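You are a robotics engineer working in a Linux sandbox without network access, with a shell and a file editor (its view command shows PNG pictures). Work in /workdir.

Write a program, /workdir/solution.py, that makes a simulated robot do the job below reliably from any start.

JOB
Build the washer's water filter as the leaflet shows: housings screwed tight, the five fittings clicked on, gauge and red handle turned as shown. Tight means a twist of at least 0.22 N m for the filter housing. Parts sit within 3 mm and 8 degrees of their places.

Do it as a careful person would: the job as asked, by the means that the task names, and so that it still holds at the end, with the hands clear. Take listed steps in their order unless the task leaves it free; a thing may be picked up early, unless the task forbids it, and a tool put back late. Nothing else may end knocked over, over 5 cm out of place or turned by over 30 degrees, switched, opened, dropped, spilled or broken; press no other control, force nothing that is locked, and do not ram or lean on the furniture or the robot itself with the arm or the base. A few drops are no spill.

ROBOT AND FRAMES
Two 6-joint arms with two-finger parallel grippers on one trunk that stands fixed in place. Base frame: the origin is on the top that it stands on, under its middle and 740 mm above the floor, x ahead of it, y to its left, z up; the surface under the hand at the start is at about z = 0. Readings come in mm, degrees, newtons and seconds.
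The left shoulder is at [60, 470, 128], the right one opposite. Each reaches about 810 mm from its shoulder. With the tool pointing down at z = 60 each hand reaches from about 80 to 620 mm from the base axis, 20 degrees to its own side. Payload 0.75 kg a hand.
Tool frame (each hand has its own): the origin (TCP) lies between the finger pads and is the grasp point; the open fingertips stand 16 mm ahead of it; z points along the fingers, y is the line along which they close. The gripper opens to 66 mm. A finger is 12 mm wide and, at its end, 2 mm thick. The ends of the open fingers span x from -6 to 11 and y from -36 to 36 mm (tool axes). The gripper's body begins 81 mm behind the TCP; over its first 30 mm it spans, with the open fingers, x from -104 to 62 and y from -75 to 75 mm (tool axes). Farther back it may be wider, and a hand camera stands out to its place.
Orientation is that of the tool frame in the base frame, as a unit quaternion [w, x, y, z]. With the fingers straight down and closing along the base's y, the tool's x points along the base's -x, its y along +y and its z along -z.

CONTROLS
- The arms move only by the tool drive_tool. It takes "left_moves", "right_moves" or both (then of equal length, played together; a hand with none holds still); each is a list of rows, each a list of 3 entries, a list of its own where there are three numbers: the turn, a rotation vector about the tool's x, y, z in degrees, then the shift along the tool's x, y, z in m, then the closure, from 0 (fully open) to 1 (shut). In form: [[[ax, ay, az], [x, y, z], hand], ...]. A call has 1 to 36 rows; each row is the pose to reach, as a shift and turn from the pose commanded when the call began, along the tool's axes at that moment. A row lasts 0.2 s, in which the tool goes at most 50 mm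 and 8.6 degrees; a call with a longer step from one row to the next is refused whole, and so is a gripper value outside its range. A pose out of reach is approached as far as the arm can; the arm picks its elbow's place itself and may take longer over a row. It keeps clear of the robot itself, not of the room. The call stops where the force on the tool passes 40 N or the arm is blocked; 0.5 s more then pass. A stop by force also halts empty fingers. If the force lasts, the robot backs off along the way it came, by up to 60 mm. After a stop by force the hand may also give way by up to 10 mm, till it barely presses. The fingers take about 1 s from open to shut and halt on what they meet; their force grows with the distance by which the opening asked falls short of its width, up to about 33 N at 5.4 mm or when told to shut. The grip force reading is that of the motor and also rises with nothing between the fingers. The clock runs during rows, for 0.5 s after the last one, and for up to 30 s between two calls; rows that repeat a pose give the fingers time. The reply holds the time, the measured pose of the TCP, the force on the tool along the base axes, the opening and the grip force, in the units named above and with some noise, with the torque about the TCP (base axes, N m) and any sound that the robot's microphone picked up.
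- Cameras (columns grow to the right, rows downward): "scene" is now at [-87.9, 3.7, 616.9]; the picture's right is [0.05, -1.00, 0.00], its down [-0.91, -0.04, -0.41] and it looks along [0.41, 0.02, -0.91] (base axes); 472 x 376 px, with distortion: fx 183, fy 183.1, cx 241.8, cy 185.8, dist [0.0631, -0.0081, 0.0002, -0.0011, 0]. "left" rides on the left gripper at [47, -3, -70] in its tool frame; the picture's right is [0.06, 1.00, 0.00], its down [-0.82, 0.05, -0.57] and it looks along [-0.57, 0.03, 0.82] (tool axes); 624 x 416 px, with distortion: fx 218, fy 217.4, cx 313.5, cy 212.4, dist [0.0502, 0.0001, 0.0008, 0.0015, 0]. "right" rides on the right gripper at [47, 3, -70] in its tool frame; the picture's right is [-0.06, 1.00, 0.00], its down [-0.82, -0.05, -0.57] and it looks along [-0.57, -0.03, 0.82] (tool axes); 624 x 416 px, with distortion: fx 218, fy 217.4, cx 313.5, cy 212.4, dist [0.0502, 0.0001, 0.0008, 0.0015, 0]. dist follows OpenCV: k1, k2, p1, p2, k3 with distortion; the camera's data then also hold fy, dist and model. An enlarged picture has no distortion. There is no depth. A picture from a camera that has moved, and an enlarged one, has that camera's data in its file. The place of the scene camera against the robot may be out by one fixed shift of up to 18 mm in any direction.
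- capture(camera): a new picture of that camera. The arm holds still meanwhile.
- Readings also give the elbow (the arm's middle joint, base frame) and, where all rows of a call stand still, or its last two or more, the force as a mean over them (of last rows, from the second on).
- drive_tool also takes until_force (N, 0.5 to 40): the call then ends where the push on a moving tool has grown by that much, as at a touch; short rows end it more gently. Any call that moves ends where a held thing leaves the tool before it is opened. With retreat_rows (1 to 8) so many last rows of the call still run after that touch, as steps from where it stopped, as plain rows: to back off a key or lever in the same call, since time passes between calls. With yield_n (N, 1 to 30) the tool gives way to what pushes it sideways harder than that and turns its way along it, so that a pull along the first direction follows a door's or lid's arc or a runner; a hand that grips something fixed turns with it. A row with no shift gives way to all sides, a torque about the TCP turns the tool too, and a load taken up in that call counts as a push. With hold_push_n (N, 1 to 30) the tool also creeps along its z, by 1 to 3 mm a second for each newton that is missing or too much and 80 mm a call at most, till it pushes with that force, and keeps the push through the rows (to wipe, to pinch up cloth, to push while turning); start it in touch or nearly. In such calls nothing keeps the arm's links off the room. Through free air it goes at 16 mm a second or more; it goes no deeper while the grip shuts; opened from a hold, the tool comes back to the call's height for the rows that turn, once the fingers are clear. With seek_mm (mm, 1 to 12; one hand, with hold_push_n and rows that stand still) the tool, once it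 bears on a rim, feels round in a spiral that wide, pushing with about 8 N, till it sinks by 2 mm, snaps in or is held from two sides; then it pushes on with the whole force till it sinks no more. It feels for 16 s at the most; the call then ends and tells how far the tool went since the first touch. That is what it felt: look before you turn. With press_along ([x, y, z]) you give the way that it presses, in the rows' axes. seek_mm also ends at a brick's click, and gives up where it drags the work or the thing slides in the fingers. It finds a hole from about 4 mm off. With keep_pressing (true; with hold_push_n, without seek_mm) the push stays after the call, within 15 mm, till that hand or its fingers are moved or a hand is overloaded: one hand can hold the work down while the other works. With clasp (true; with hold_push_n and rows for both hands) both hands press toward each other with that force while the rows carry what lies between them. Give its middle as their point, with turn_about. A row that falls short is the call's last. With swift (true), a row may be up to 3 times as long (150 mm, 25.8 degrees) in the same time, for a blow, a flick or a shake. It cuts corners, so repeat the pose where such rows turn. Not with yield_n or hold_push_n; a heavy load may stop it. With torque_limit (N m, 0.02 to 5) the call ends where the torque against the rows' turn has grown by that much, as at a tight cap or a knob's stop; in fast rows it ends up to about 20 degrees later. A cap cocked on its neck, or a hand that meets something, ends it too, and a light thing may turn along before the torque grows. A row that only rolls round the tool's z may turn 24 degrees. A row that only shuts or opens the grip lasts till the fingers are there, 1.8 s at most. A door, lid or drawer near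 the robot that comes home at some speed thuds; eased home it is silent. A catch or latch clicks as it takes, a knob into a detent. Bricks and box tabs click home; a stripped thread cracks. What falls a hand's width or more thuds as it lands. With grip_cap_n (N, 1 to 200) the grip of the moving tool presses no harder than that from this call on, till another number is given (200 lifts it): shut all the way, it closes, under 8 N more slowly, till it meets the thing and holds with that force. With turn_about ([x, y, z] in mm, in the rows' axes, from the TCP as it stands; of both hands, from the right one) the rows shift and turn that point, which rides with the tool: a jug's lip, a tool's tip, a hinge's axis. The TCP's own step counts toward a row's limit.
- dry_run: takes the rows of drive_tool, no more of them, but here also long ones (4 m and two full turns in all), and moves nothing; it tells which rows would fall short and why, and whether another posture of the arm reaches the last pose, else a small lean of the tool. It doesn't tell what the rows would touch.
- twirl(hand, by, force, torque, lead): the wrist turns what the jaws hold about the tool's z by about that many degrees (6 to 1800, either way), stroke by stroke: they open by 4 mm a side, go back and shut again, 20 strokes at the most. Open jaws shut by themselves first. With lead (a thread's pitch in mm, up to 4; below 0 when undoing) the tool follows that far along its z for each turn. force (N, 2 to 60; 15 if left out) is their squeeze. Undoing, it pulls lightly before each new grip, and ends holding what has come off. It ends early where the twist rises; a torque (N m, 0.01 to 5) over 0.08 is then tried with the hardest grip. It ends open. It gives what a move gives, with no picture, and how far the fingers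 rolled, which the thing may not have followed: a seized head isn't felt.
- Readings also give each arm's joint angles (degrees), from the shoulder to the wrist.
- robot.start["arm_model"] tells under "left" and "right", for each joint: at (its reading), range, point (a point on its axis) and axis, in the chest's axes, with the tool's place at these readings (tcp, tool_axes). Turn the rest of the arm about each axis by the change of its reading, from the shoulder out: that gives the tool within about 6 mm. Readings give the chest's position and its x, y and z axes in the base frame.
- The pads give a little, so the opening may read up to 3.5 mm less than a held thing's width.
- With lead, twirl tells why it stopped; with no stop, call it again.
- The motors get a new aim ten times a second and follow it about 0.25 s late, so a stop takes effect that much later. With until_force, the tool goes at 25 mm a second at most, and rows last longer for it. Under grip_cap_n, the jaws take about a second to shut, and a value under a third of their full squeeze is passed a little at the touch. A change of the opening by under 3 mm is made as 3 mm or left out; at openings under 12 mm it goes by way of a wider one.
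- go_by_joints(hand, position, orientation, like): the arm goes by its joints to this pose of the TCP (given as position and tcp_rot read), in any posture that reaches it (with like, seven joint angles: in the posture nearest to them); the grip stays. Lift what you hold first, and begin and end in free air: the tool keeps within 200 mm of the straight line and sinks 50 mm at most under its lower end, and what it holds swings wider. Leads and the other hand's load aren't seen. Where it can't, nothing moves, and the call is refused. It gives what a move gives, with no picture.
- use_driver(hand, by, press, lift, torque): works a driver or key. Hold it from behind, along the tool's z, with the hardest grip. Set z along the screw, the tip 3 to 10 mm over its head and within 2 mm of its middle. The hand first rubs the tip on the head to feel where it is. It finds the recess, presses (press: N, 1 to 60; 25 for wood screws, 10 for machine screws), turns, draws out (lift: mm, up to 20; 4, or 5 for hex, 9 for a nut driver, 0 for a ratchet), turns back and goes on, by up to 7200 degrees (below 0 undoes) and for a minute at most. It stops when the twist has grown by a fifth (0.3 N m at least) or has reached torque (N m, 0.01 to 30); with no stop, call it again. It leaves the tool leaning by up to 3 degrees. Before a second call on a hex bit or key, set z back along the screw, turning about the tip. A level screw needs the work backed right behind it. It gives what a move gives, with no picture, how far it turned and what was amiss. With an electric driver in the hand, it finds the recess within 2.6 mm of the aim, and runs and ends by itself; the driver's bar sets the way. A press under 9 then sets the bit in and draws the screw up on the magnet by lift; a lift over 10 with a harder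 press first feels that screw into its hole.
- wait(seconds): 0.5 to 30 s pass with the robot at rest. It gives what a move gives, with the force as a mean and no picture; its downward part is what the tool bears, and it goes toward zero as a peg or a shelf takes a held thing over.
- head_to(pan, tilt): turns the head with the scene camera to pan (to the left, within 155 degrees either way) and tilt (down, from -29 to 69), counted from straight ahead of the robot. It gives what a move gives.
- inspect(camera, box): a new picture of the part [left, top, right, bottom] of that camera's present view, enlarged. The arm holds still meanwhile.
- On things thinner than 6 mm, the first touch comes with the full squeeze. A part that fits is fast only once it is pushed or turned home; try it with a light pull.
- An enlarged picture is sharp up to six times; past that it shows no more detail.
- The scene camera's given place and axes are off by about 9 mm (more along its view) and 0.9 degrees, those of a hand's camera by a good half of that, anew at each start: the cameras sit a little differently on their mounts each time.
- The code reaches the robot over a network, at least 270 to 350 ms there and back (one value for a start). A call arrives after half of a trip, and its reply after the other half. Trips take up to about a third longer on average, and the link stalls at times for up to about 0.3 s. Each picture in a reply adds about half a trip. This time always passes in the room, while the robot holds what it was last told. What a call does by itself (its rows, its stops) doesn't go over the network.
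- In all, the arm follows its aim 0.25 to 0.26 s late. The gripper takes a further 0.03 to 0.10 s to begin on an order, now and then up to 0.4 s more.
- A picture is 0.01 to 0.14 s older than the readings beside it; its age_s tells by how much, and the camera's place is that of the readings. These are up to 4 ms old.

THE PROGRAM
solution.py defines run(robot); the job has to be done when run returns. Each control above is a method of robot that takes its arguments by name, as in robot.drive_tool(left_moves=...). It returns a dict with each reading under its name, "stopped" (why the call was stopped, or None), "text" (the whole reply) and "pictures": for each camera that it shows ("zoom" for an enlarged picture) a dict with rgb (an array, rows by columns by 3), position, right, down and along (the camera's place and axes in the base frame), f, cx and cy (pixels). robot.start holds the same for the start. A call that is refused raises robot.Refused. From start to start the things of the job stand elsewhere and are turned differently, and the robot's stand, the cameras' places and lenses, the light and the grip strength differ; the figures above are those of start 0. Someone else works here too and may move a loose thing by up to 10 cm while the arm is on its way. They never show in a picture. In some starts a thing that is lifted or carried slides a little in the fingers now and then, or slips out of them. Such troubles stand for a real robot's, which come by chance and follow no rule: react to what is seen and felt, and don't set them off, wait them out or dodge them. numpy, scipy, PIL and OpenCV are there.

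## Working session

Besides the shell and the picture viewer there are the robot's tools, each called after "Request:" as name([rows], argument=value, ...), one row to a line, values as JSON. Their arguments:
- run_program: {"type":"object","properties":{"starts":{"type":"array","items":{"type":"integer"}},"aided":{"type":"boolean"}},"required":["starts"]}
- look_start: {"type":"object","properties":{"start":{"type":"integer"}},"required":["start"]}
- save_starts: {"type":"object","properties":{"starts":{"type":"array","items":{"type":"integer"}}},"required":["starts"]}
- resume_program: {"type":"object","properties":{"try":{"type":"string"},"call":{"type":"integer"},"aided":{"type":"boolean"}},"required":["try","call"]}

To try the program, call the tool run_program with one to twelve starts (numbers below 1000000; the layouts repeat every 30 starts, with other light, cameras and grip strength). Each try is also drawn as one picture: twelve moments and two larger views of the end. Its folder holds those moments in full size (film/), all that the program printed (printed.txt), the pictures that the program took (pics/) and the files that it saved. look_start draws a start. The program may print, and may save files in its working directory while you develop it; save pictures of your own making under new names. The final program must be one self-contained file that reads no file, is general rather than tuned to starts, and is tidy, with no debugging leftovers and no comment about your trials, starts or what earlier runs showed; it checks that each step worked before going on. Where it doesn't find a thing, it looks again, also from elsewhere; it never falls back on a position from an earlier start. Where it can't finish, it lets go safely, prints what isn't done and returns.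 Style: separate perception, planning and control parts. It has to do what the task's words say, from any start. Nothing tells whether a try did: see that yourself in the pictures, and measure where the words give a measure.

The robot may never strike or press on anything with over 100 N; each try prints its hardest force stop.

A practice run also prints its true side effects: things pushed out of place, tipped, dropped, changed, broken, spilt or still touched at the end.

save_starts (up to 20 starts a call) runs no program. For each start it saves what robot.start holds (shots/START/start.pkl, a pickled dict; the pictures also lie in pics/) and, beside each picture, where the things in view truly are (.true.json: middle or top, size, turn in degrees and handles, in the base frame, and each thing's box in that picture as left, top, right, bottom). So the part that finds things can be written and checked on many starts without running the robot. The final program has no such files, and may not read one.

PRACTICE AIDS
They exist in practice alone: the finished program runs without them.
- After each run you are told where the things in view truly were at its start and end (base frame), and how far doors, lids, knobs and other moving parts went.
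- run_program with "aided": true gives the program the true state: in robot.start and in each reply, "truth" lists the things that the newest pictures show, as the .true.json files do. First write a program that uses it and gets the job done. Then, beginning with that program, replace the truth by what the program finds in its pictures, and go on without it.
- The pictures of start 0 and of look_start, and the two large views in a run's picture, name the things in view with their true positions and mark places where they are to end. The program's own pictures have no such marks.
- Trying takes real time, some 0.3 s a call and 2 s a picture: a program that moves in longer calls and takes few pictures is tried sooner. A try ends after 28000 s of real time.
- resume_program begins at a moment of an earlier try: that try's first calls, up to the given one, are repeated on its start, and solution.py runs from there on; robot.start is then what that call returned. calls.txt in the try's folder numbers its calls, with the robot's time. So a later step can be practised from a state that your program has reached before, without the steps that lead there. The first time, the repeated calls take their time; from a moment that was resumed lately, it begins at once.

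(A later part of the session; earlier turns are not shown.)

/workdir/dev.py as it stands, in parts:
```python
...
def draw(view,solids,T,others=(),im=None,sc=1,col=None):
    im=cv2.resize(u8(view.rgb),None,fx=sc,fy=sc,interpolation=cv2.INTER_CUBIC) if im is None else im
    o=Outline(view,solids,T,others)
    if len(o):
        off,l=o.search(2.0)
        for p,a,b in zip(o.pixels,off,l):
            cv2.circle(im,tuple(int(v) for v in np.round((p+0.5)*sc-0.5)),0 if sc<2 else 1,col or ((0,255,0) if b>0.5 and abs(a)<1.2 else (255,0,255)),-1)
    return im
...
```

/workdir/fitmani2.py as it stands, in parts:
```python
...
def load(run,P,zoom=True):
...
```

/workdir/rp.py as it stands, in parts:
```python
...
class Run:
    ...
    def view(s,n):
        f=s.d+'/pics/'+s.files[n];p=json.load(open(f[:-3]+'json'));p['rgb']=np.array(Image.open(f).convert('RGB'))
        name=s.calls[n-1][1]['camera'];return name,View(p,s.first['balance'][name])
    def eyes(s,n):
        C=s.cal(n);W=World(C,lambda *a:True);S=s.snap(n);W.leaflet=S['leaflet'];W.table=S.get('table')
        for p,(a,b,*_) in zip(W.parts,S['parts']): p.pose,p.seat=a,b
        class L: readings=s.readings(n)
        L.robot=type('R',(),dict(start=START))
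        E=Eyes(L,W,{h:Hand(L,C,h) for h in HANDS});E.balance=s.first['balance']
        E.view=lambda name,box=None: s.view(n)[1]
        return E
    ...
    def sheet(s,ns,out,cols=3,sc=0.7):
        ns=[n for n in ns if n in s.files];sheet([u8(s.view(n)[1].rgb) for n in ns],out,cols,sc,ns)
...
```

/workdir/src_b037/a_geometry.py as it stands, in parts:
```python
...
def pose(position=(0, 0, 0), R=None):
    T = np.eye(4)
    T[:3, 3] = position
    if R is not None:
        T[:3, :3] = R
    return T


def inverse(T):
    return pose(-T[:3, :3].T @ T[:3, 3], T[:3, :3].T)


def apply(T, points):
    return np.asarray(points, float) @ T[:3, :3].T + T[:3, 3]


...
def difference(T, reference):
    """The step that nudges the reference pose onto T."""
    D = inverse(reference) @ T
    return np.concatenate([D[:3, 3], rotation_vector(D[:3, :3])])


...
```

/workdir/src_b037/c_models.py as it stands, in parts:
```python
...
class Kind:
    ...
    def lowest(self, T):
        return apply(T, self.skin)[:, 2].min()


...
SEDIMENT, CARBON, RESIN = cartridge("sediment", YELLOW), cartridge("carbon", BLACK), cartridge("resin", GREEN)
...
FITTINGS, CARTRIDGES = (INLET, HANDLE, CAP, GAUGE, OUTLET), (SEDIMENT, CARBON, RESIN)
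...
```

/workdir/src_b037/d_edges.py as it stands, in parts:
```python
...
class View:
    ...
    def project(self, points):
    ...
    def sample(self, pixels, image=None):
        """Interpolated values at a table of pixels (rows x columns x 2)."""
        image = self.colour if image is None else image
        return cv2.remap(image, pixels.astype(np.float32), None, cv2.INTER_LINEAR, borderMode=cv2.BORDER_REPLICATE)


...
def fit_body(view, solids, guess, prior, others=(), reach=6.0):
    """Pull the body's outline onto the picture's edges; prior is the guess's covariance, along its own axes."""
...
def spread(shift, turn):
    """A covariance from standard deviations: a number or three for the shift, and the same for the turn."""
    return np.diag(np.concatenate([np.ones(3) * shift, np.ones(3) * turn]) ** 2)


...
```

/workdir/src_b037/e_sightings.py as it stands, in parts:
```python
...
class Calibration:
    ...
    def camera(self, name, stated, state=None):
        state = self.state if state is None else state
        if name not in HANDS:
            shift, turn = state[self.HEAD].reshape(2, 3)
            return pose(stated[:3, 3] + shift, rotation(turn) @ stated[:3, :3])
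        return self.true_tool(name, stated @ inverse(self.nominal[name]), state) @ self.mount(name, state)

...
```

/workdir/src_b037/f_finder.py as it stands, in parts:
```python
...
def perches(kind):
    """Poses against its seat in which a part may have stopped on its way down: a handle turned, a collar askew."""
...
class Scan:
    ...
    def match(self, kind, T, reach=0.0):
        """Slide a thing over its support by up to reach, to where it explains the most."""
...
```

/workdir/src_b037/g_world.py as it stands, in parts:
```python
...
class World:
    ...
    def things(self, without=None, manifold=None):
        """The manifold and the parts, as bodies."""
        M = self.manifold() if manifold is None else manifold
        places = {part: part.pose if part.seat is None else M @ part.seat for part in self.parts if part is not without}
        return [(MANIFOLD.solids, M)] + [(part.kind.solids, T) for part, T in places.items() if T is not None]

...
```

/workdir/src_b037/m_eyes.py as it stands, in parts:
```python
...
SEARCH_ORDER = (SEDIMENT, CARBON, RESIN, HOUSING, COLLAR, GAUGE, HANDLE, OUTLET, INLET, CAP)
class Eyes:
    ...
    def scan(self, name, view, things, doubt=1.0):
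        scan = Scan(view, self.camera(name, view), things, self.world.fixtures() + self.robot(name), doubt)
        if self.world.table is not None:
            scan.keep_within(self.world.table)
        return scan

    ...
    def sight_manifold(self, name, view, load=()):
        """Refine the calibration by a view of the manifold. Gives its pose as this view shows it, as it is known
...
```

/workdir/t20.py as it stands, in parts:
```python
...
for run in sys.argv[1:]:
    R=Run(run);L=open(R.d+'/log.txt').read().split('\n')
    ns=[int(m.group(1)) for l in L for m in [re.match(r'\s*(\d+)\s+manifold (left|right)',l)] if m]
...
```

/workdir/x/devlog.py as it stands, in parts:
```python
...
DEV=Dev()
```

```bash
cd /workdir && W=170 ./lg 037_start98 1008 1046 'settle' | cut -c1-150 | tail -32; cat > /tmp/a.py <<'E'
import sys; sys.path.insert(0,'/workdir')
from rp import *
R=Run('037_start98');ims=[]
for n in (1021,1128):
    E=R.eyes(n);W=E.world;name,view=R.view(n);kind=SEDIMENT
    part=next(p for p in W.parts if p.kind is kind);part.pose=None;part.seat=pose((-88,28,kind.home))
    M=E.sight_manifold(name,view);scan=E.scan(name,view,W.things(part,M))
    back, prior = inverse(scan.camera), spread((0.7, 0.7, 3), (1.5, 1.5, 5))
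    fits = [fit_body(view, kind.solids, back @ M @ part.seat @ T, prior, scan.bodies, 7) for T in perches(kind)]
    for f in fits: print(n,round(f.score,2),f.edges,difference(scan.camera@f.pose,M@part.seat),round(float(scan.match(kind,scan.camera@f.pose).share),2))
    for f in (fits[0],max(fits,key=lambda f:f.score*math.sqrt(f.edges))): ims.append(draw(view,kind.solids,f.pose,scan.bodies,sc=2)[100:700,300:950])
sheet(ims,'v/a.png',2,1.0)
E
python3 /tmp/a.py
```

```text
1008     push 24.0 height 44.2 off [-1.34  0.03] F [3.9, 10.6, 18.4] Tz 0.04 w 22.1 0.9
1009     push 24.0 height 43.7 off [-1.14  0.23] F [5.0, 11.5, 18.7] Tz 0.03 w 22.1 1.3
1010     push 28.0 height 41.1 off [-0.93 -0.17] F [2.9, 8.8, 19.5] Tz 0.05 w 22.3 1.1
1011     push 28.0 height 37.9 off [-0.93 -0.27] F [3.7, 10.1, 20.2] Tz 0.05 w 22.3 1.6
1012     push 28.0 height 34.8 off [-1.04  0.63] F [7.2, 15.4, 23.3] Tz 0.07 w 22.3 1.8
1013     push 28.0 height 34.7 off [-1.24  0.63] F [7.0, 16.8, 24.7] Tz 0.02 w 22.3 1.7
1014     centred [-1.34  0.63 -0.01] F [-4.6, -7.3, 2.6] Tz 0.05 w 22.3 1.1
1015     centred [-1.45  0.63 -0.  ] F [-4.4, -7.1, 0.8] Tz 0.05 w 22.3 1.5
1016     centred [-1.46  0.73  0.  ] F [-4.4, -6.7, 2.5] Tz 0.07 w 22.3 0.6
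1017     centred [-1.46  0.73  0.  ] F [-5.8, -7.6, 1.8] Tz 0.0 w 22.1 1.3
1021     manifold right 0.89 217 px 5 [ 0.19  0.29 -0.29  0.1  -0.03 -0.01]
1021     seated 0.76 97 [-0.98 -0.12 18.39 -0.24 -1.77 -0.  ] -0.09 TRUE xy [ 1. -1.] z [34.0, 126.0] yaw 131 tilt 1 mani [277.0, -76.0] -90.0
1029     push 0.0 height 49.9 off [-1.04  0.47] F [12.4, 24.2, 6.1] Tz -0.02 w 21.8 0.0
1030     push 0.0 height 45.1 off [-1.13  0.17] F [12.2, 22.5, 5.8] Tz 0.01 w 21.8 0.0
1031     push 0.0 height 40.9 off [-0.94  0.57] F [11.4, 22.6, 6.1] Tz 0.0 w 21.8 0.1
1032     push 0.0 height 35.4 off [-0.74  0.87] F [12.7, 22.4, 5.6] Tz -0.02 w 21.8 0.1
1033     push 0.0 height 34.7 off [-1.13  0.57] F [10.9, 22.2, 5.4] Tz -0.01 w 21.8 0.1
1034     push 4.0 height 34.7 off [-1.23  0.38] F [10.3, 20.6, 9.2] Tz 0.0 w 21.8 0.1
1035     push 8.0 height 34.7 off [-1.52 -0.33] F [2.0, 3.7, 1.5] Tz 0.0 w 21.8 0.1
1036     push 12.0 height 34.7 off [-1.62 -0.63] F [-4.4, -8.0, -1.7] Tz -0.04 w 22.1 0.5
1037     push 16.0 height 34.5 off [-1.51 -1.13] F [0.5, 1.7, 6.7] Tz -0.02 w 22.3 0.8
1038     centred [-1.52 -1.03 -0.01] F [-1.2, -0.7, 7.3] Tz -0.03 w 22.1 0.6
1039     centred [-1.52 -0.92  0.1 ] F [-9.1, -16.1, 0.4] Tz -0.04 w 21.8 0.0
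1040     centred [-1.23  0.07  0.39] F [-10.0, -17.8, -0.8] Tz -0.03 w 21.8 0.0
1041     centred [-1.23  0.07  0.39] F [-10.0, -14.8, 0.9] Tz -0.01 w 21.8 0.0
1045     manifold right 0.87 204 px 5 [-0.04 -0.11  0.01  0.07 -0.03 -0.03]
1045     seated 0.77 91 [-1.   -0.08 18.53 -0.2  -1.55 -0.  ] -0.09 TRUE xy [ 1. -1.] z [34.0, 126.0] yaw 131 tilt 0 mani [277.0, -76.0] -90.0
    manifold right 0.89 216 px 3 [ 0.19  0.29 -0.28  0.1  -0.04 -0.01]
1021 0.82 59 [ 0.63 -0.45 -2.08 -0.17  0.37  0.  ] -0.06
1021 0.82 58 [ 0.63 -0.48 -1.43 -0.29  0.41  0.  ] -0.06
1021 0.74 58 [ 0.75 -0.59  5.08 -0.77  0.31  0.  ] -0.08
1021 0.75 61 [ 0.76 -0.6   6.98 -1.    0.41  0.  ] -0.08
1021 0.69 62 [ 0.26  0.87 15.62 -0.94  1.11 -0.01] -0.09
1021 0.76 97 [ 0.37  0.86 18.45 -1.41  1.14 -0.  ] -0.09
1021 0.6 86 [ 0.82  0.78 20.78 -1.38  0.76 -0.  ] -0.1
    manifold left 0.91 203 px 3 [-0.47 -0.37  0.02 -0.05 -0.01  0.02]
1128 0.8 87 [ 0.23 -0.38 -0.61  0.15  0.17  0.  ] -0.0
1128 0.8 87 [ 0.2  -0.43 -0.45  0.14  0.16  0.  ] -0.0
1128 0.8 87 [ 0.2  -0.44 -0.37  0.15  0.15  0.  ] -0.0
1128 0.75 86 [-0.48 -0.05  0.27  0.52  0.47  0.01] -0.0
1128 0.4 49 [-0.69 -0.02 11.92  0.98 -0.69 -0.  ] -0.06
1128 0.47 82 [-1.28 -0.62 19.46  0.33  0.31 -0.  ] -0.12
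1128 0.46 89 [-1.58 -0.77 23.26  0.23  0.42 -0.  ] -0.15
```

View /workdir/v/a.png

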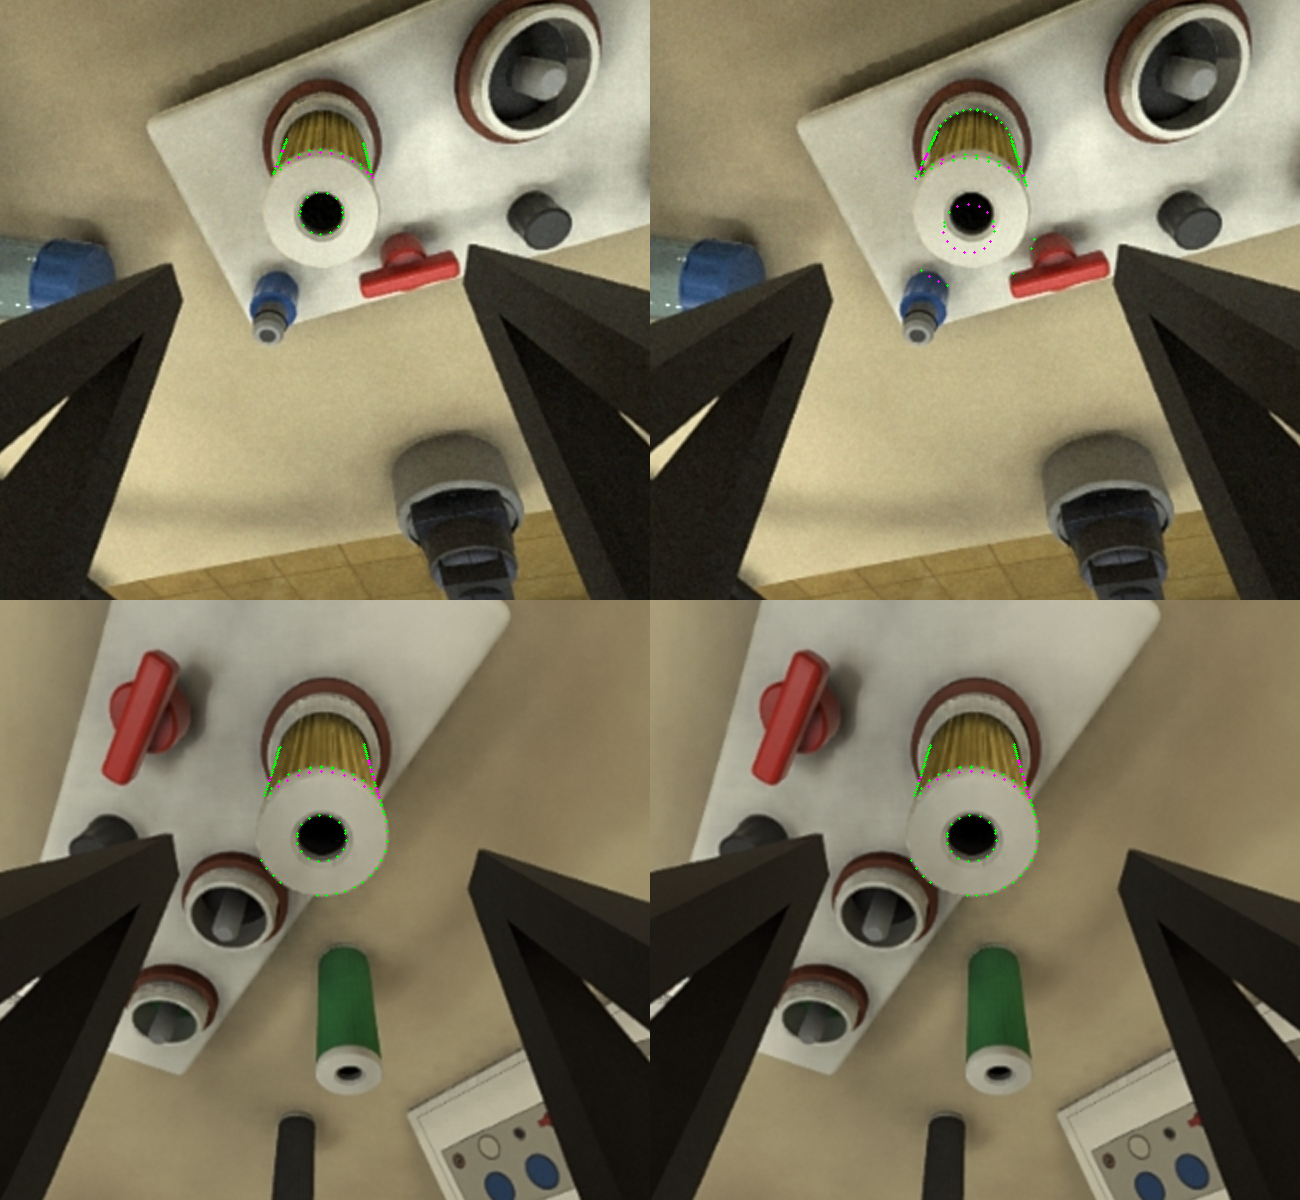

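```bash
cd /workdir && grep -l seated.pkl *.py; cat > t25.py <<'E'
# t25.py out RUN..: all perch fits of the seated cartridges, with the true rise
from rp import *
out=[]
for run in sys.argv[2:]:
    R=Run(run);kind=None
    for l in open(R.d+'/log.txt'):
        w=l.split()
        if len(w)<2: continue
        if w[1]=='==':
            kind=next(k for k in SEARCH_ORDER if k.name in l);at=eval(l[l.index('('):])
        if w[1]=='seated' and kind in CARTRIDGES and 'TRUE' in l:
            n=int(w[0]);z=eval(l[l.index(' z [')+3:l.index(' yaw')])[0]
            DEV.note=lambda *a:None
            E=R.eyes(n);W=E.world;name,view=R.view(n)
            part=next(p for p in W.parts if p.kind is kind);part.pose=None;part.seat=pose((*at,kind.home))
            M=E.sight_manifold(name,view)
            if M is None: continue
            scan=E.scan(name,view,W.things(part,M))
            back, prior = inverse(scan.camera), spread((0.7, 0.7, 3), (1.5, 1.5, 5))
            fits = [fit_body(view, kind.solids, back @ M @ part.seat @ T, prior, scan.bodies, 7) for T in perches(kind)]
            rows=[]
            for f in fits:
                c=view.project(apply(f.pose,np.array([[0,0,92.0],[4,0,92],[-4,0,92],[0,4,92],[0,-4,92]])))
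                rows.append((f.score,f.edges,difference(scan.camera@f.pose,M@part.seat)[2],kind.lowest(scan.camera@f.pose),view.sample(c[None],view.rgb)[0].mean()))
            out.append((run,n,kind.name,z-34,np.array(rows)))
pickle.dump(out,open(sys.argv[1],'wb'))
E
(python3 t25.py v/c1.pkl $(ls runs | grep -E '^(037|034)_') 2>&1 | tail -3 & python3 t25.py v/c2.pkl $(ls runs | grep -E '^(036|033)_') 2>&1 | tail -3; wait)
cat > /tmp/b.py <<'E'
import pickle,numpy as np
np.set_printoptions(suppress=True,precision=2,linewidth=200)
D=pickle.load(open('/workdir/v/c1.pkl','rb'))+pickle.load(open('/workdir/v/c2.pkl','rb'))
print(len(D),sum(d[3]>2 for d in D))
for p in (0.5,0.3,0.15,0.0):
    bad=[]
    for run,n,k,z,r in D:
        ok=r[r[:,3]>32];ok=ok if len(ok) else r
        f=ok[(ok[:,0]*ok[:,1]**p).argmax()]
        if abs(f[2]-z)>2.5: bad.append((run[2:],n,k[:3],z,round(f[2],1)))
    print(p,len(bad),bad)
E
python3 /tmp/b.py
```

```text
t6.py
169 15
0.5 5 [('7_start89', 1647, 'res', 0.0, np.float64(18.8)), ('7_start98', 1021, 'sed', 0.0, np.float64(18.5)), ('7_start98', 1045, 'sed', 0.0, np.float64(22.1)), ('7_start98', 1069, 'sed', 0.0, np.float64(21.6)), ('7_start98', 1088, 'sed', 0.0, np.float64(18.0))]
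0.3 3 [('7_start89', 1647, 'res', 0.0, np.float64(18.8)), ('7_start98', 1021, 'sed', 0.0, np.float64(18.5)), ('7_start98', 1088, 'sed', 0.0, np.float64(18.0))]
0.15 2 [('7_start89', 1647, 'res', 0.0, np.float64(18.8)), ('7_start98', 1088, 'sed', 0.0, np.float64(18.0))]
0.0 1 [('7_start89', 1647, 'res', 0.0, np.float64(18.8))]
```

```bash
cd /workdir && cat >> /tmp/b.py <<'E'
for run,n,k,z,r in D:
    if (run,n) in (('037_start89',1647),('037_start98',1088)): print(run,n,z);print(r)
m=[]
for run,n,k,z,r in D:
    ok=r[r[:,3]>32];ok=ok if len(ok) else r
    good=np.abs(ok[:,2]-z)<2.5
    if good.any() and (~good).any(): m.append((round(ok[good,0].max()-ok[~good,0].max(),2),run,n,z))
print(sorted(m)[:12])
print('errors',np.percentile([ (lambda ok: ok[ok[:,0].argmax(),2])(r[r[:,3]>32] if (r[:,3]>32).any() else r)-z for _,_,_,z,r in D],[1,5,50,95,99]))
print('errors',np.percentile([ (lambda ok: ok[(ok[:,0]*ok[:,1]**.5).argmax(),2])(r[r[:,3]>32] if (r[:,3]>32).any() else r)-z for _,_,_,z,r in D],[1,5,50,95,99]))
E
python3 /tmp/b.py | tail -22; W=170 ./lg 037_start89 1600 1700 'settle|push|centred' | cut -c1-160 | grep -E "seated|==|TROUBLE"
```

```text
0.3 3 [('7_start89', 1647, 'res', 0.0, np.float64(18.8)), ('7_start98', 1021, 'sed', 0.0, np.float64(18.5)), ('7_start98', 1088, 'sed', 0.0, np.float64(18.0))]
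0.15 2 [('7_start89', 1647, 'res', 0.0, np.float64(18.8)), ('7_start98', 1088, 'sed', 0.0, np.float64(18.0))]
0.0 1 [('7_start89', 1647, 'res', 0.0, np.float64(18.8))]
037_start89 1647 0.0
[[  0.6   48.    -1.59  33.05   3.92]
 [  0.62  50.    -0.64  34.04   4.27]
 [  0.58  49.     3.19  37.98   7.51]
 [  0.54  48.     8.1   42.74  17.45]
 [  0.6   74.    16.64  51.07  65.05]
 [  0.64  81.    18.81  53.23  67.79]
 [  0.33  55.    26.04  60.58 180.4 ]]
037_start98 1088 0.0
[[  0.82  59.    -2.09  32.58   4.17]
 [  0.83  59.    -1.58  33.09   4.22]
 [  0.73  57.     5.42  39.99  15.21]
 [  0.76  61.     7.93  42.47  20.3 ]
 [  0.66  58.    15.41  49.73  62.  ]
 [  0.78  93.    18.    52.26  70.36]
 [  0.71 100.    20.45  54.76  88.96]]
[(np.float64(-0.02), '037_start89', 1647, 0.0), (np.float64(0.03), '037_start89', 1625, 11.0), (np.float64(0.04), '037_start98', 1045, 0.0), (np.float64(0.04), '037_start98', 1069, 0.0), (np.float64(0.05), '037_start98', 1088, 0.0), (np.float64(0.06), '034_start81', 663, 0.0), (np.float64(0.06), '037_start98', 1021, 0.0), (np.float64(0.07), '033_start68', 1016, 0.0), (np.float64(0.08), '036_start100', 1582, 0.0), (np.float64(0.1), '034_start52', 777, 0.0), (np.float64(0.1), '034_start81', 642, 13.0), (np.float64(0.1), '037_start89', 1691, 0.0)]
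errors [-1.86 -1.2  -0.28  0.69  2.13]
errors [-1.21 -1.07 -0.25  0.99 19.68]
1625     seated 0.7 70 [ 0.06  0.14 11.77  0.02  0.51  0.  ] -0.06 TRUE xy [ 1.6 -0.6] z [45.0, 138.0] yaw -112 tilt 1 mani [256.0, -67.0] 93.0
1647     seated 0.62 79 [-0.92  0.17 17.71 -0.03 -1.46 -0.  ] -0.09 TRUE xy [ 0.6 -0.6] z [34.0, 126.0] yaw -112 tilt 0 mani [256.0, -67.0] 93.0
1670     seated 0.68 52 [-0.18  0.08  2.82  0.28  0.18  0.  ] -0.07 TRUE xy [ 0.6 -0.6] z [34.0, 126.0] yaw -112 tilt 1 mani [256.0, -66.0] 93.0
1691     seated 0.63 58 [ 0.21 -1.2   1.1  -0.65  0.14  0.  ] -0.07 TRUE xy [ 0.6 -0.6] z [34.0, 126.0] yaw -112 tilt 1 mani [256.0, -66.0] 93.0
1691 == housing (-88.0, 28.0)
```

```bash
cd /workdir && cat > /tmp/b.py <<'E'
import pickle,numpy as np
np.set_printoptions(suppress=True,precision=2,linewidth=200)
D=pickle.load(open('/workdir/v/c1.pkl','rb'))+pickle.load(open('/workdir/v/c2.pkl','rb'))
print('good fits brightness',np.percentile([r[np.abs(r[:,2]-z).argmin(),4] for _,_,_,z,r in D],[5,50,95,99,100]))
print('far fits brightness',np.percentile(np.concatenate([r[np.abs(r[:,2]-z)>12,4] for _,_,_,z,r in D]),[0,1,5,50]))
for p in (0.5,0.25,0):
  for k in (0,1/400,1/200,1/100):
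    e=[]
    for run,n,_,z,r in D:
        ok=r[r[:,3]>32];ok=ok if len(ok) else r
        e.append(ok[((ok[:,0]-k*ok[:,4])*ok[:,1]**p).argmax(),2]-z)
    print(p,round(k,4),np.percentile(e,[0,1,5,50,95,99,100]))
E
python3 /tmp/b.py; sed -n 1,82p src/d_edges.py | grep -n -A8 "def sample"
```

```text
good fits brightness [ 2.49  4.52  7.52 11.58 18.5 ]
far fits brightness [ 41.24  48.98  73.45 131.61]
0.5 0 [-1.4  -1.21 -1.07 -0.25  0.99 19.68 22.13]
0.5 0.0025 [-2.23 -1.86 -1.17 -0.31  0.65  1.76  2.36]
0.5 0.005 [-2.23 -1.86 -1.19 -0.33  0.65  1.76  2.36]
0.5 0.01 [-2.23 -1.86 -1.2  -0.34  0.65  1.76  2.36]
0.25 0 [-2.23 -1.7  -1.13 -0.28  0.71 18.15 18.81]
0.25 0.0025 [-2.23 -1.86 -1.19 -0.33  0.62  1.37  2.36]
0.25 0.005 [-2.23 -1.86 -1.19 -0.34  0.62  1.37  2.36]
0.25 0.01 [-2.23 -1.86 -1.2  -0.34  0.62  1.37  2.36]
0 0 [-2.23 -1.86 -1.2  -0.28  0.69  2.13 18.81]
0 0.0025 [-2.23 -1.86 -1.2  -0.33  0.66  1.37  2.36]
0 0.005 [-2.23 -1.86 -1.21 -0.34  0.66  1.18  2.36]
0 0.01 [-2.23 -1.86 -1.21 -0.34  0.65  1.18  2.36]
41:    def sample(self, pixels, image=None):
42-        """Interpolated values at a table of pixels (rows x columns x 2)."""
43-        image = self.colour if image is None else image
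44-        return cv2.remap(image, pixels.astype(np.float32), None, cv2.INTER_LINEAR, borderMode=cv2.BORDER_REPLICATE)
45-
46-
47-def white_balance(view):
48-    """The gains that give the table, which fills most of the working area, its usual colour."""
49-    spots = np.stack(np.meshgrid(np.arange(50, 500, 8), np.arange(-550, 550, 8), 0), -1).reshape(-1, 3)
```

```bash
cd /workdir && echo 89; W=170 ./lg 037_start89 590 800 'settle|push|centred|manifold|turned' | cut -c1-160 | head -40; echo 91;  W=170 ./lg 037_start91 1265 1310 'settle|push|centred|manifold|turned' | cut -c1-160; echo 86; W=170 ./lg 037_start86 1235 1285 'settle|push|centred|manifold|turned' | cut -c1-160
```

```text
89
 590  move pressure gauge right lean 0 cost 3.3 -> None
 593     part [(1312, 0.87, 0.71)] [-2.49 -2.28 -1.41  0.08 -0.04 -0.01] err [ 2.4 -4.  -0.8] tilt 0/0
 596     part [(1209, 0.83, 0.56)] [-1.41  0.07  1.69  0.29  0.22  0.02] err [ 1.9 -5.2  0.9] tilt 0/0
 599   gripped F [1.8, -1.5, 6.8] Tz -0.03 w 39.1 33.2
 601    MOVED pressure gauge [-51.0, -191.0, 22.0] tilt 76 by 37
 601     held 0.03 5 [ 0.35  0.25  0.15 -0.01  0.03  0.  ] g [ 0.7   0.05 33.44]
 602    !! drive_tool stopped in row 1 (right hand): the held thing left the tool; the commanded pose is now the measured one None
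 602 TROUBLE stopped in row 1 (right hand): the held thing left the tool; the commanded pose is now the measured one
 606    MOVED pressure gauge [40.0, -212.0, 18.0] tilt 68 by 999
 697 TROUBLE the pressure gauge is not to be found
 709     found pressure gauge 90 [  39. -213.   18.] 200 0.27 0.66 err [-0.7 -0.6  0.2] tilt 68/73
 776  move pressure gauge right lean -48 cost 8.0 -> 0
 779     part [(660, 0.5, 0.59)] [-2.28 -4.37  2.82 -7.86  1.33  0.1 ] err [ 2.2 -2.7 -1. ] tilt 68/65
 782     part [(660, 0.5, 0.47)] [ 0.84  0.11  0.39  0.81 -1.84 -0.33] err [ 2.7 -2.4 -1. ] tilt 68/66
 785   gripped F [-0.3, -0.5, 6.8] Tz 0.02 w 39.4 33.0
 787     held 0.55 103 [ 0.05  0.25 -1.88 -0.05  0.11  0.04] g [-18.46  -0.01  26.24]
 800   put down at [  90. -150.    0.] 0
91
1266     seated 0.88 79 [-0.43 -0.11  0.98 -0.08 -1.02  0.  ] -0.06 TRUE xy [ 0.4 -1. ] z [34.0, 127.0] yaw -2 tilt 1 mani [217.0, -11.0] -97.0
1266 == housing (-88.0, 28.0)
1266  move housing left lean -65 cost 8.5 -> 0
1269     part [(3506, 0.59, 0.69), (3042, 0.5, 0.39)] [ 1.25  0.29  0.43 -0.15 -0.06  0.  ] err [-4.3  0.   2. ] tilt 90/90
1272     part [(3327, 0.63, 0.79)] [-0.08 -0.14  0.01 -0.    0.1  -0.  ] err [-4.3  0.   1.8] tilt 90/90
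1275   gripped F [-2.6, 1.2, 3.7] Tz 0.12 w 52.2 33.3
1277     held 0.76 157 [-0.83 -0.45 -1.74 -0.06  0.75  0.2 ] g [-69.35   0.64  40.47]
1277   put down at [390.  60.   0.] 0
1281    MOVED filter housing [372.0, 18.0, 87.0] tilt 84 by 45
1281     held 0.21 33 [  8.97 -34.43   2.17 -18.22  -4.67  -0.23] g [-52.37   0.18  71.81]
1283     lowered 0.5 [-1.81  0.71 -0.45] F [2.0, 0.9, 1.9] Tz -0.27 w 52.8 32.7
1284     lowered -1.5 [-1.99  0.49 -2.84] F [-0.9, 1.6, 4.0] Tz -0.29 w 52.8 32.8
1285     lowered -3.5 [-1.97  0.68 -4.03] F [-1.0, 0.5, 3.3] Tz -0.29 w 52.8 32.8
1286     lowered -5.5 [-1.75  0.37 -6.32] F [0.1, 1.3, 3.3] Tz -0.25 w 52.8 33.3
1287     lowered -7.5 [-1.53  0.14 -7.81] F [0.9, -0.9, 2.9] Tz -0.21 w 52.8 32.5
1291    MOVED filter housing [359.0, 12.0, 27.0] tilt 90 by 56
1291     part [(345, 0.07, 0.14), (726, 0.15, 0.09)] [ -7.22 -19.81  92.32   0.   180.     0.02] err [13.5 34.2 19.3] tilt 90/179
1291     searched 3326 0.62 0.61 [  -1.2  -103.83   28.21    4.12 -125.42 -125.31] err [-2.9 -0.3  1.2] tilt 90/90
1291  move housing left lean -65 cost 8.5 -> 0
1294     part [(3635, 0.62, 0.56), (3070, 0.51, 0.29)] [ 0.94  0.06  0.26 -0.2   0.19 -0.  ] err [-3.8  0.4  1.4] tilt 90/89
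1297     part [(3045, 0.58, 0.66)] [ 0.17  0.24 -0.06  0.03  0.05  0.  ] err [-4.   0.5  1.6] tilt 90/89
1302   gripped F [2.7, -2.6, 5.3] Tz -0.22 w 52.2 33.0
1304     held 0.63 130 [-0.03 -0.37 -0.5  -0.03  0.09  0.02] g [-69.16   0.05  39.98]
1304   put down at [390.  60.   0.] 0
1308     held 0.57 118 [ 0.14 -1.75 -0.06 -1.04 -0.19 -0.05] g [-68.47  -0.09  41.59]
1310     lowered 0.5 [-1.25 -0.49  2.49] F [3.4, -0.3, 5.6] Tz -0.25 w 52.2 32.6
86
1238  move housing left lean -65 cost 7.9 -> 0
1240     part [(4082, 0.67, 0.71), (3290, 0.53, 0.41)] [-0.82  0.16 -3.27  0.14  0.1   0.  ] err [1.1 0.3 0.3] tilt 90/89
1243     part [(3351, 0.61, 0.71)] [-0.55 -0.21 -0.3  -0.15  0.29  0.  ] err [1.5 0.5 0.2] tilt 90/89
1248   gripped F [-5.7, 2.5, 3.9] Tz 0.05 w 52.9 33.4
1250     held 0.6 130 [ 0.28 -0.99  0.1  -0.24 -0.23 -0.06] g [-70.28  -0.38  40.41]
1254   put down at [270. 120.   0.] 0
1258     held 0.69 148 [ 0.13  0.11  0.05  0.04 -0.13 -0.03] g [-70.27  -0.51  40.29]
1261     lowered 0.5 [-1.16 -0.9   1.71] F [1.5, 1.5, 6.6] Tz -0.07 w 52.8 32.3
1262     lowered -1.5 [-1.36 -1.    1.61] F [4.0, 0.4, 8.6] Tz -0.2 w 52.8 32.5
1266     part [(623, 0.14, 0.56), (704, 0.15, 0.35)] [ 0.75 -0.22 -0.25  0.13 -0.22  0.  ] err [ 2.1 -1.1 -0.3] tilt 0/0
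1266     searched 623 0.14 0.56 [ 0.75 -0.22 -0.25  0.13 -0.22  0.  ] err [ 2.1 -1.1 -0.3] tilt 0/0
1266 TROUBLE the housing is not where it was
1270    MOVED filter housing [266.0, 119.0, 46.0] tilt 0 by 204
1278     found housing 0 [265. 119.  47.] 3726 0.71 0.61 err [-0.9 -0.4  0.6] tilt 0/0
1278  move housing left lean 0 cost 3.7 -> None
1281     part [(3169, 0.72, 0.8), (1773, 0.39, 0.47)] [ 0.27 -1.16 -0.97 -0.31 -0.02  0.33] err [-0.6 -1.4 -0.4] tilt 0/0
1284     part [(3442, 0.7, 0.77)] [ 0.17 -0.32  0.57 -0.02 -0.01  0.03] err [-0.5 -1.7  0.2] tilt 0/0
```

```bash
cd /workdir && grep -c "put down at" runs/03[3467]_*/log.txt | awk -F: '{s+=$2} END {print s, "put-downs"}'; grep "lowered -7.5" runs/03[3467]_*/log.txt runs/02[79]_*/log.txt | cut -c1-150; echo; grep -E " held 0\.[0-2]" runs/03[3467]_*/log.txt | cut -c1-150
```

```text
523 put-downs
runs/037_start91/log.txt:1287     lowered -7.5 [-1.53  0.14 -7.81] F [0.9, -0.9, 2.9] Tz -0.21 w 52.8 32.5

runs/033_start59/log.txt:1206     held 0.29 77 [ 4.37 -3.98  1.36 -5.3  -3.22  0.25] g [ 11.41 -25.29  16.9 ]
runs/033_start73/log.txt: 758     held 0.29 44 [ 0.25 -0.03 -0.52  0.04 -0.03 -1.33] g [ 5.04 -0.02 23.09]
runs/034_start52/log.txt: 438     held 0.29 58 [-0.05 -0.09  0.1  -0.07 -0.16 -0.07] g [11.79 -0.23 16.26]
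runs/034_start59/log.txt:1206     held 0.24 67 [ 4.8  -4.92 -0.13 -5.74 -1.43  0.57] g [ 11.87 -24.88  18.19]
runs/034_start76/log.txt:1563     held 0.0 0 [-0.    0.01 -0.03 -0.    0.    0.  ] g [-67.35   0.09  38.8 ]
runs/034_start80/log.txt: 175     held 0.29 48 [-0.05 -0.01 -0.28 -0.1  -0.03 -0.2 ] g [ 3.64  0.01 22.25]
runs/034_start81/log.txt: 360     held 0.29 56 [-0.01  0.04  0.08 -0.04 -0.01 -0.01] g [14.03  0.01 15.55]
runs/034_start83/log.txt:1339     held 0.02 5 [ 0.06 -0.42  0.3  -0.1  -0.    0.  ] g [-66.49   0.11  43.74]
runs/036_start100/log.txt: 730     held 0.02 3 [ 0.22 -0.45 -0.35  0.   -0.    0.  ] g [ 1.71  0.06 31.85]
runs/036_start101/log.txt: 651     held 0.23 47 [ 0.02  0.13 -0.04  0.    0.27 -0.18] g [ 2.86 -0.15 20.04]
runs/036_start101/log.txt: 653     held 0.29 59 [ 0.12  0.24  0.14 -0.17  0.22 -1.63] g [ 2.96 -0.26 19.87]
runs/036_start221/log.txt: 661     held 0.27 51 [ 0.08 -0.28 -0.01  0.04  0.08  1.06] g [ 3.73 -0.09 20.28]
runs/037_start89/log.txt: 601     held 0.03 5 [ 0.35  0.25  0.15 -0.01  0.03  0.  ] g [ 0.7   0.05 33.44]
runs/037_start91/log.txt:1281     held 0.21 33 [  8.97 -34.43   2.17 -18.22  -4.67  -0.23] g [-52.37   0.18  71.81]
runs/037_start93/log.txt:1912     held 0.28 53 [ 0.07  0.03 -0.51  0.4   0.21  0.05] g [68.75 -0.39 55.07]
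runs/037_start96/log.txt: 590     held 0.28 43 [-0.06  0.02  0.11  0.06 -0.1   0.02] g [ 2.43  0.18 22.54]
```

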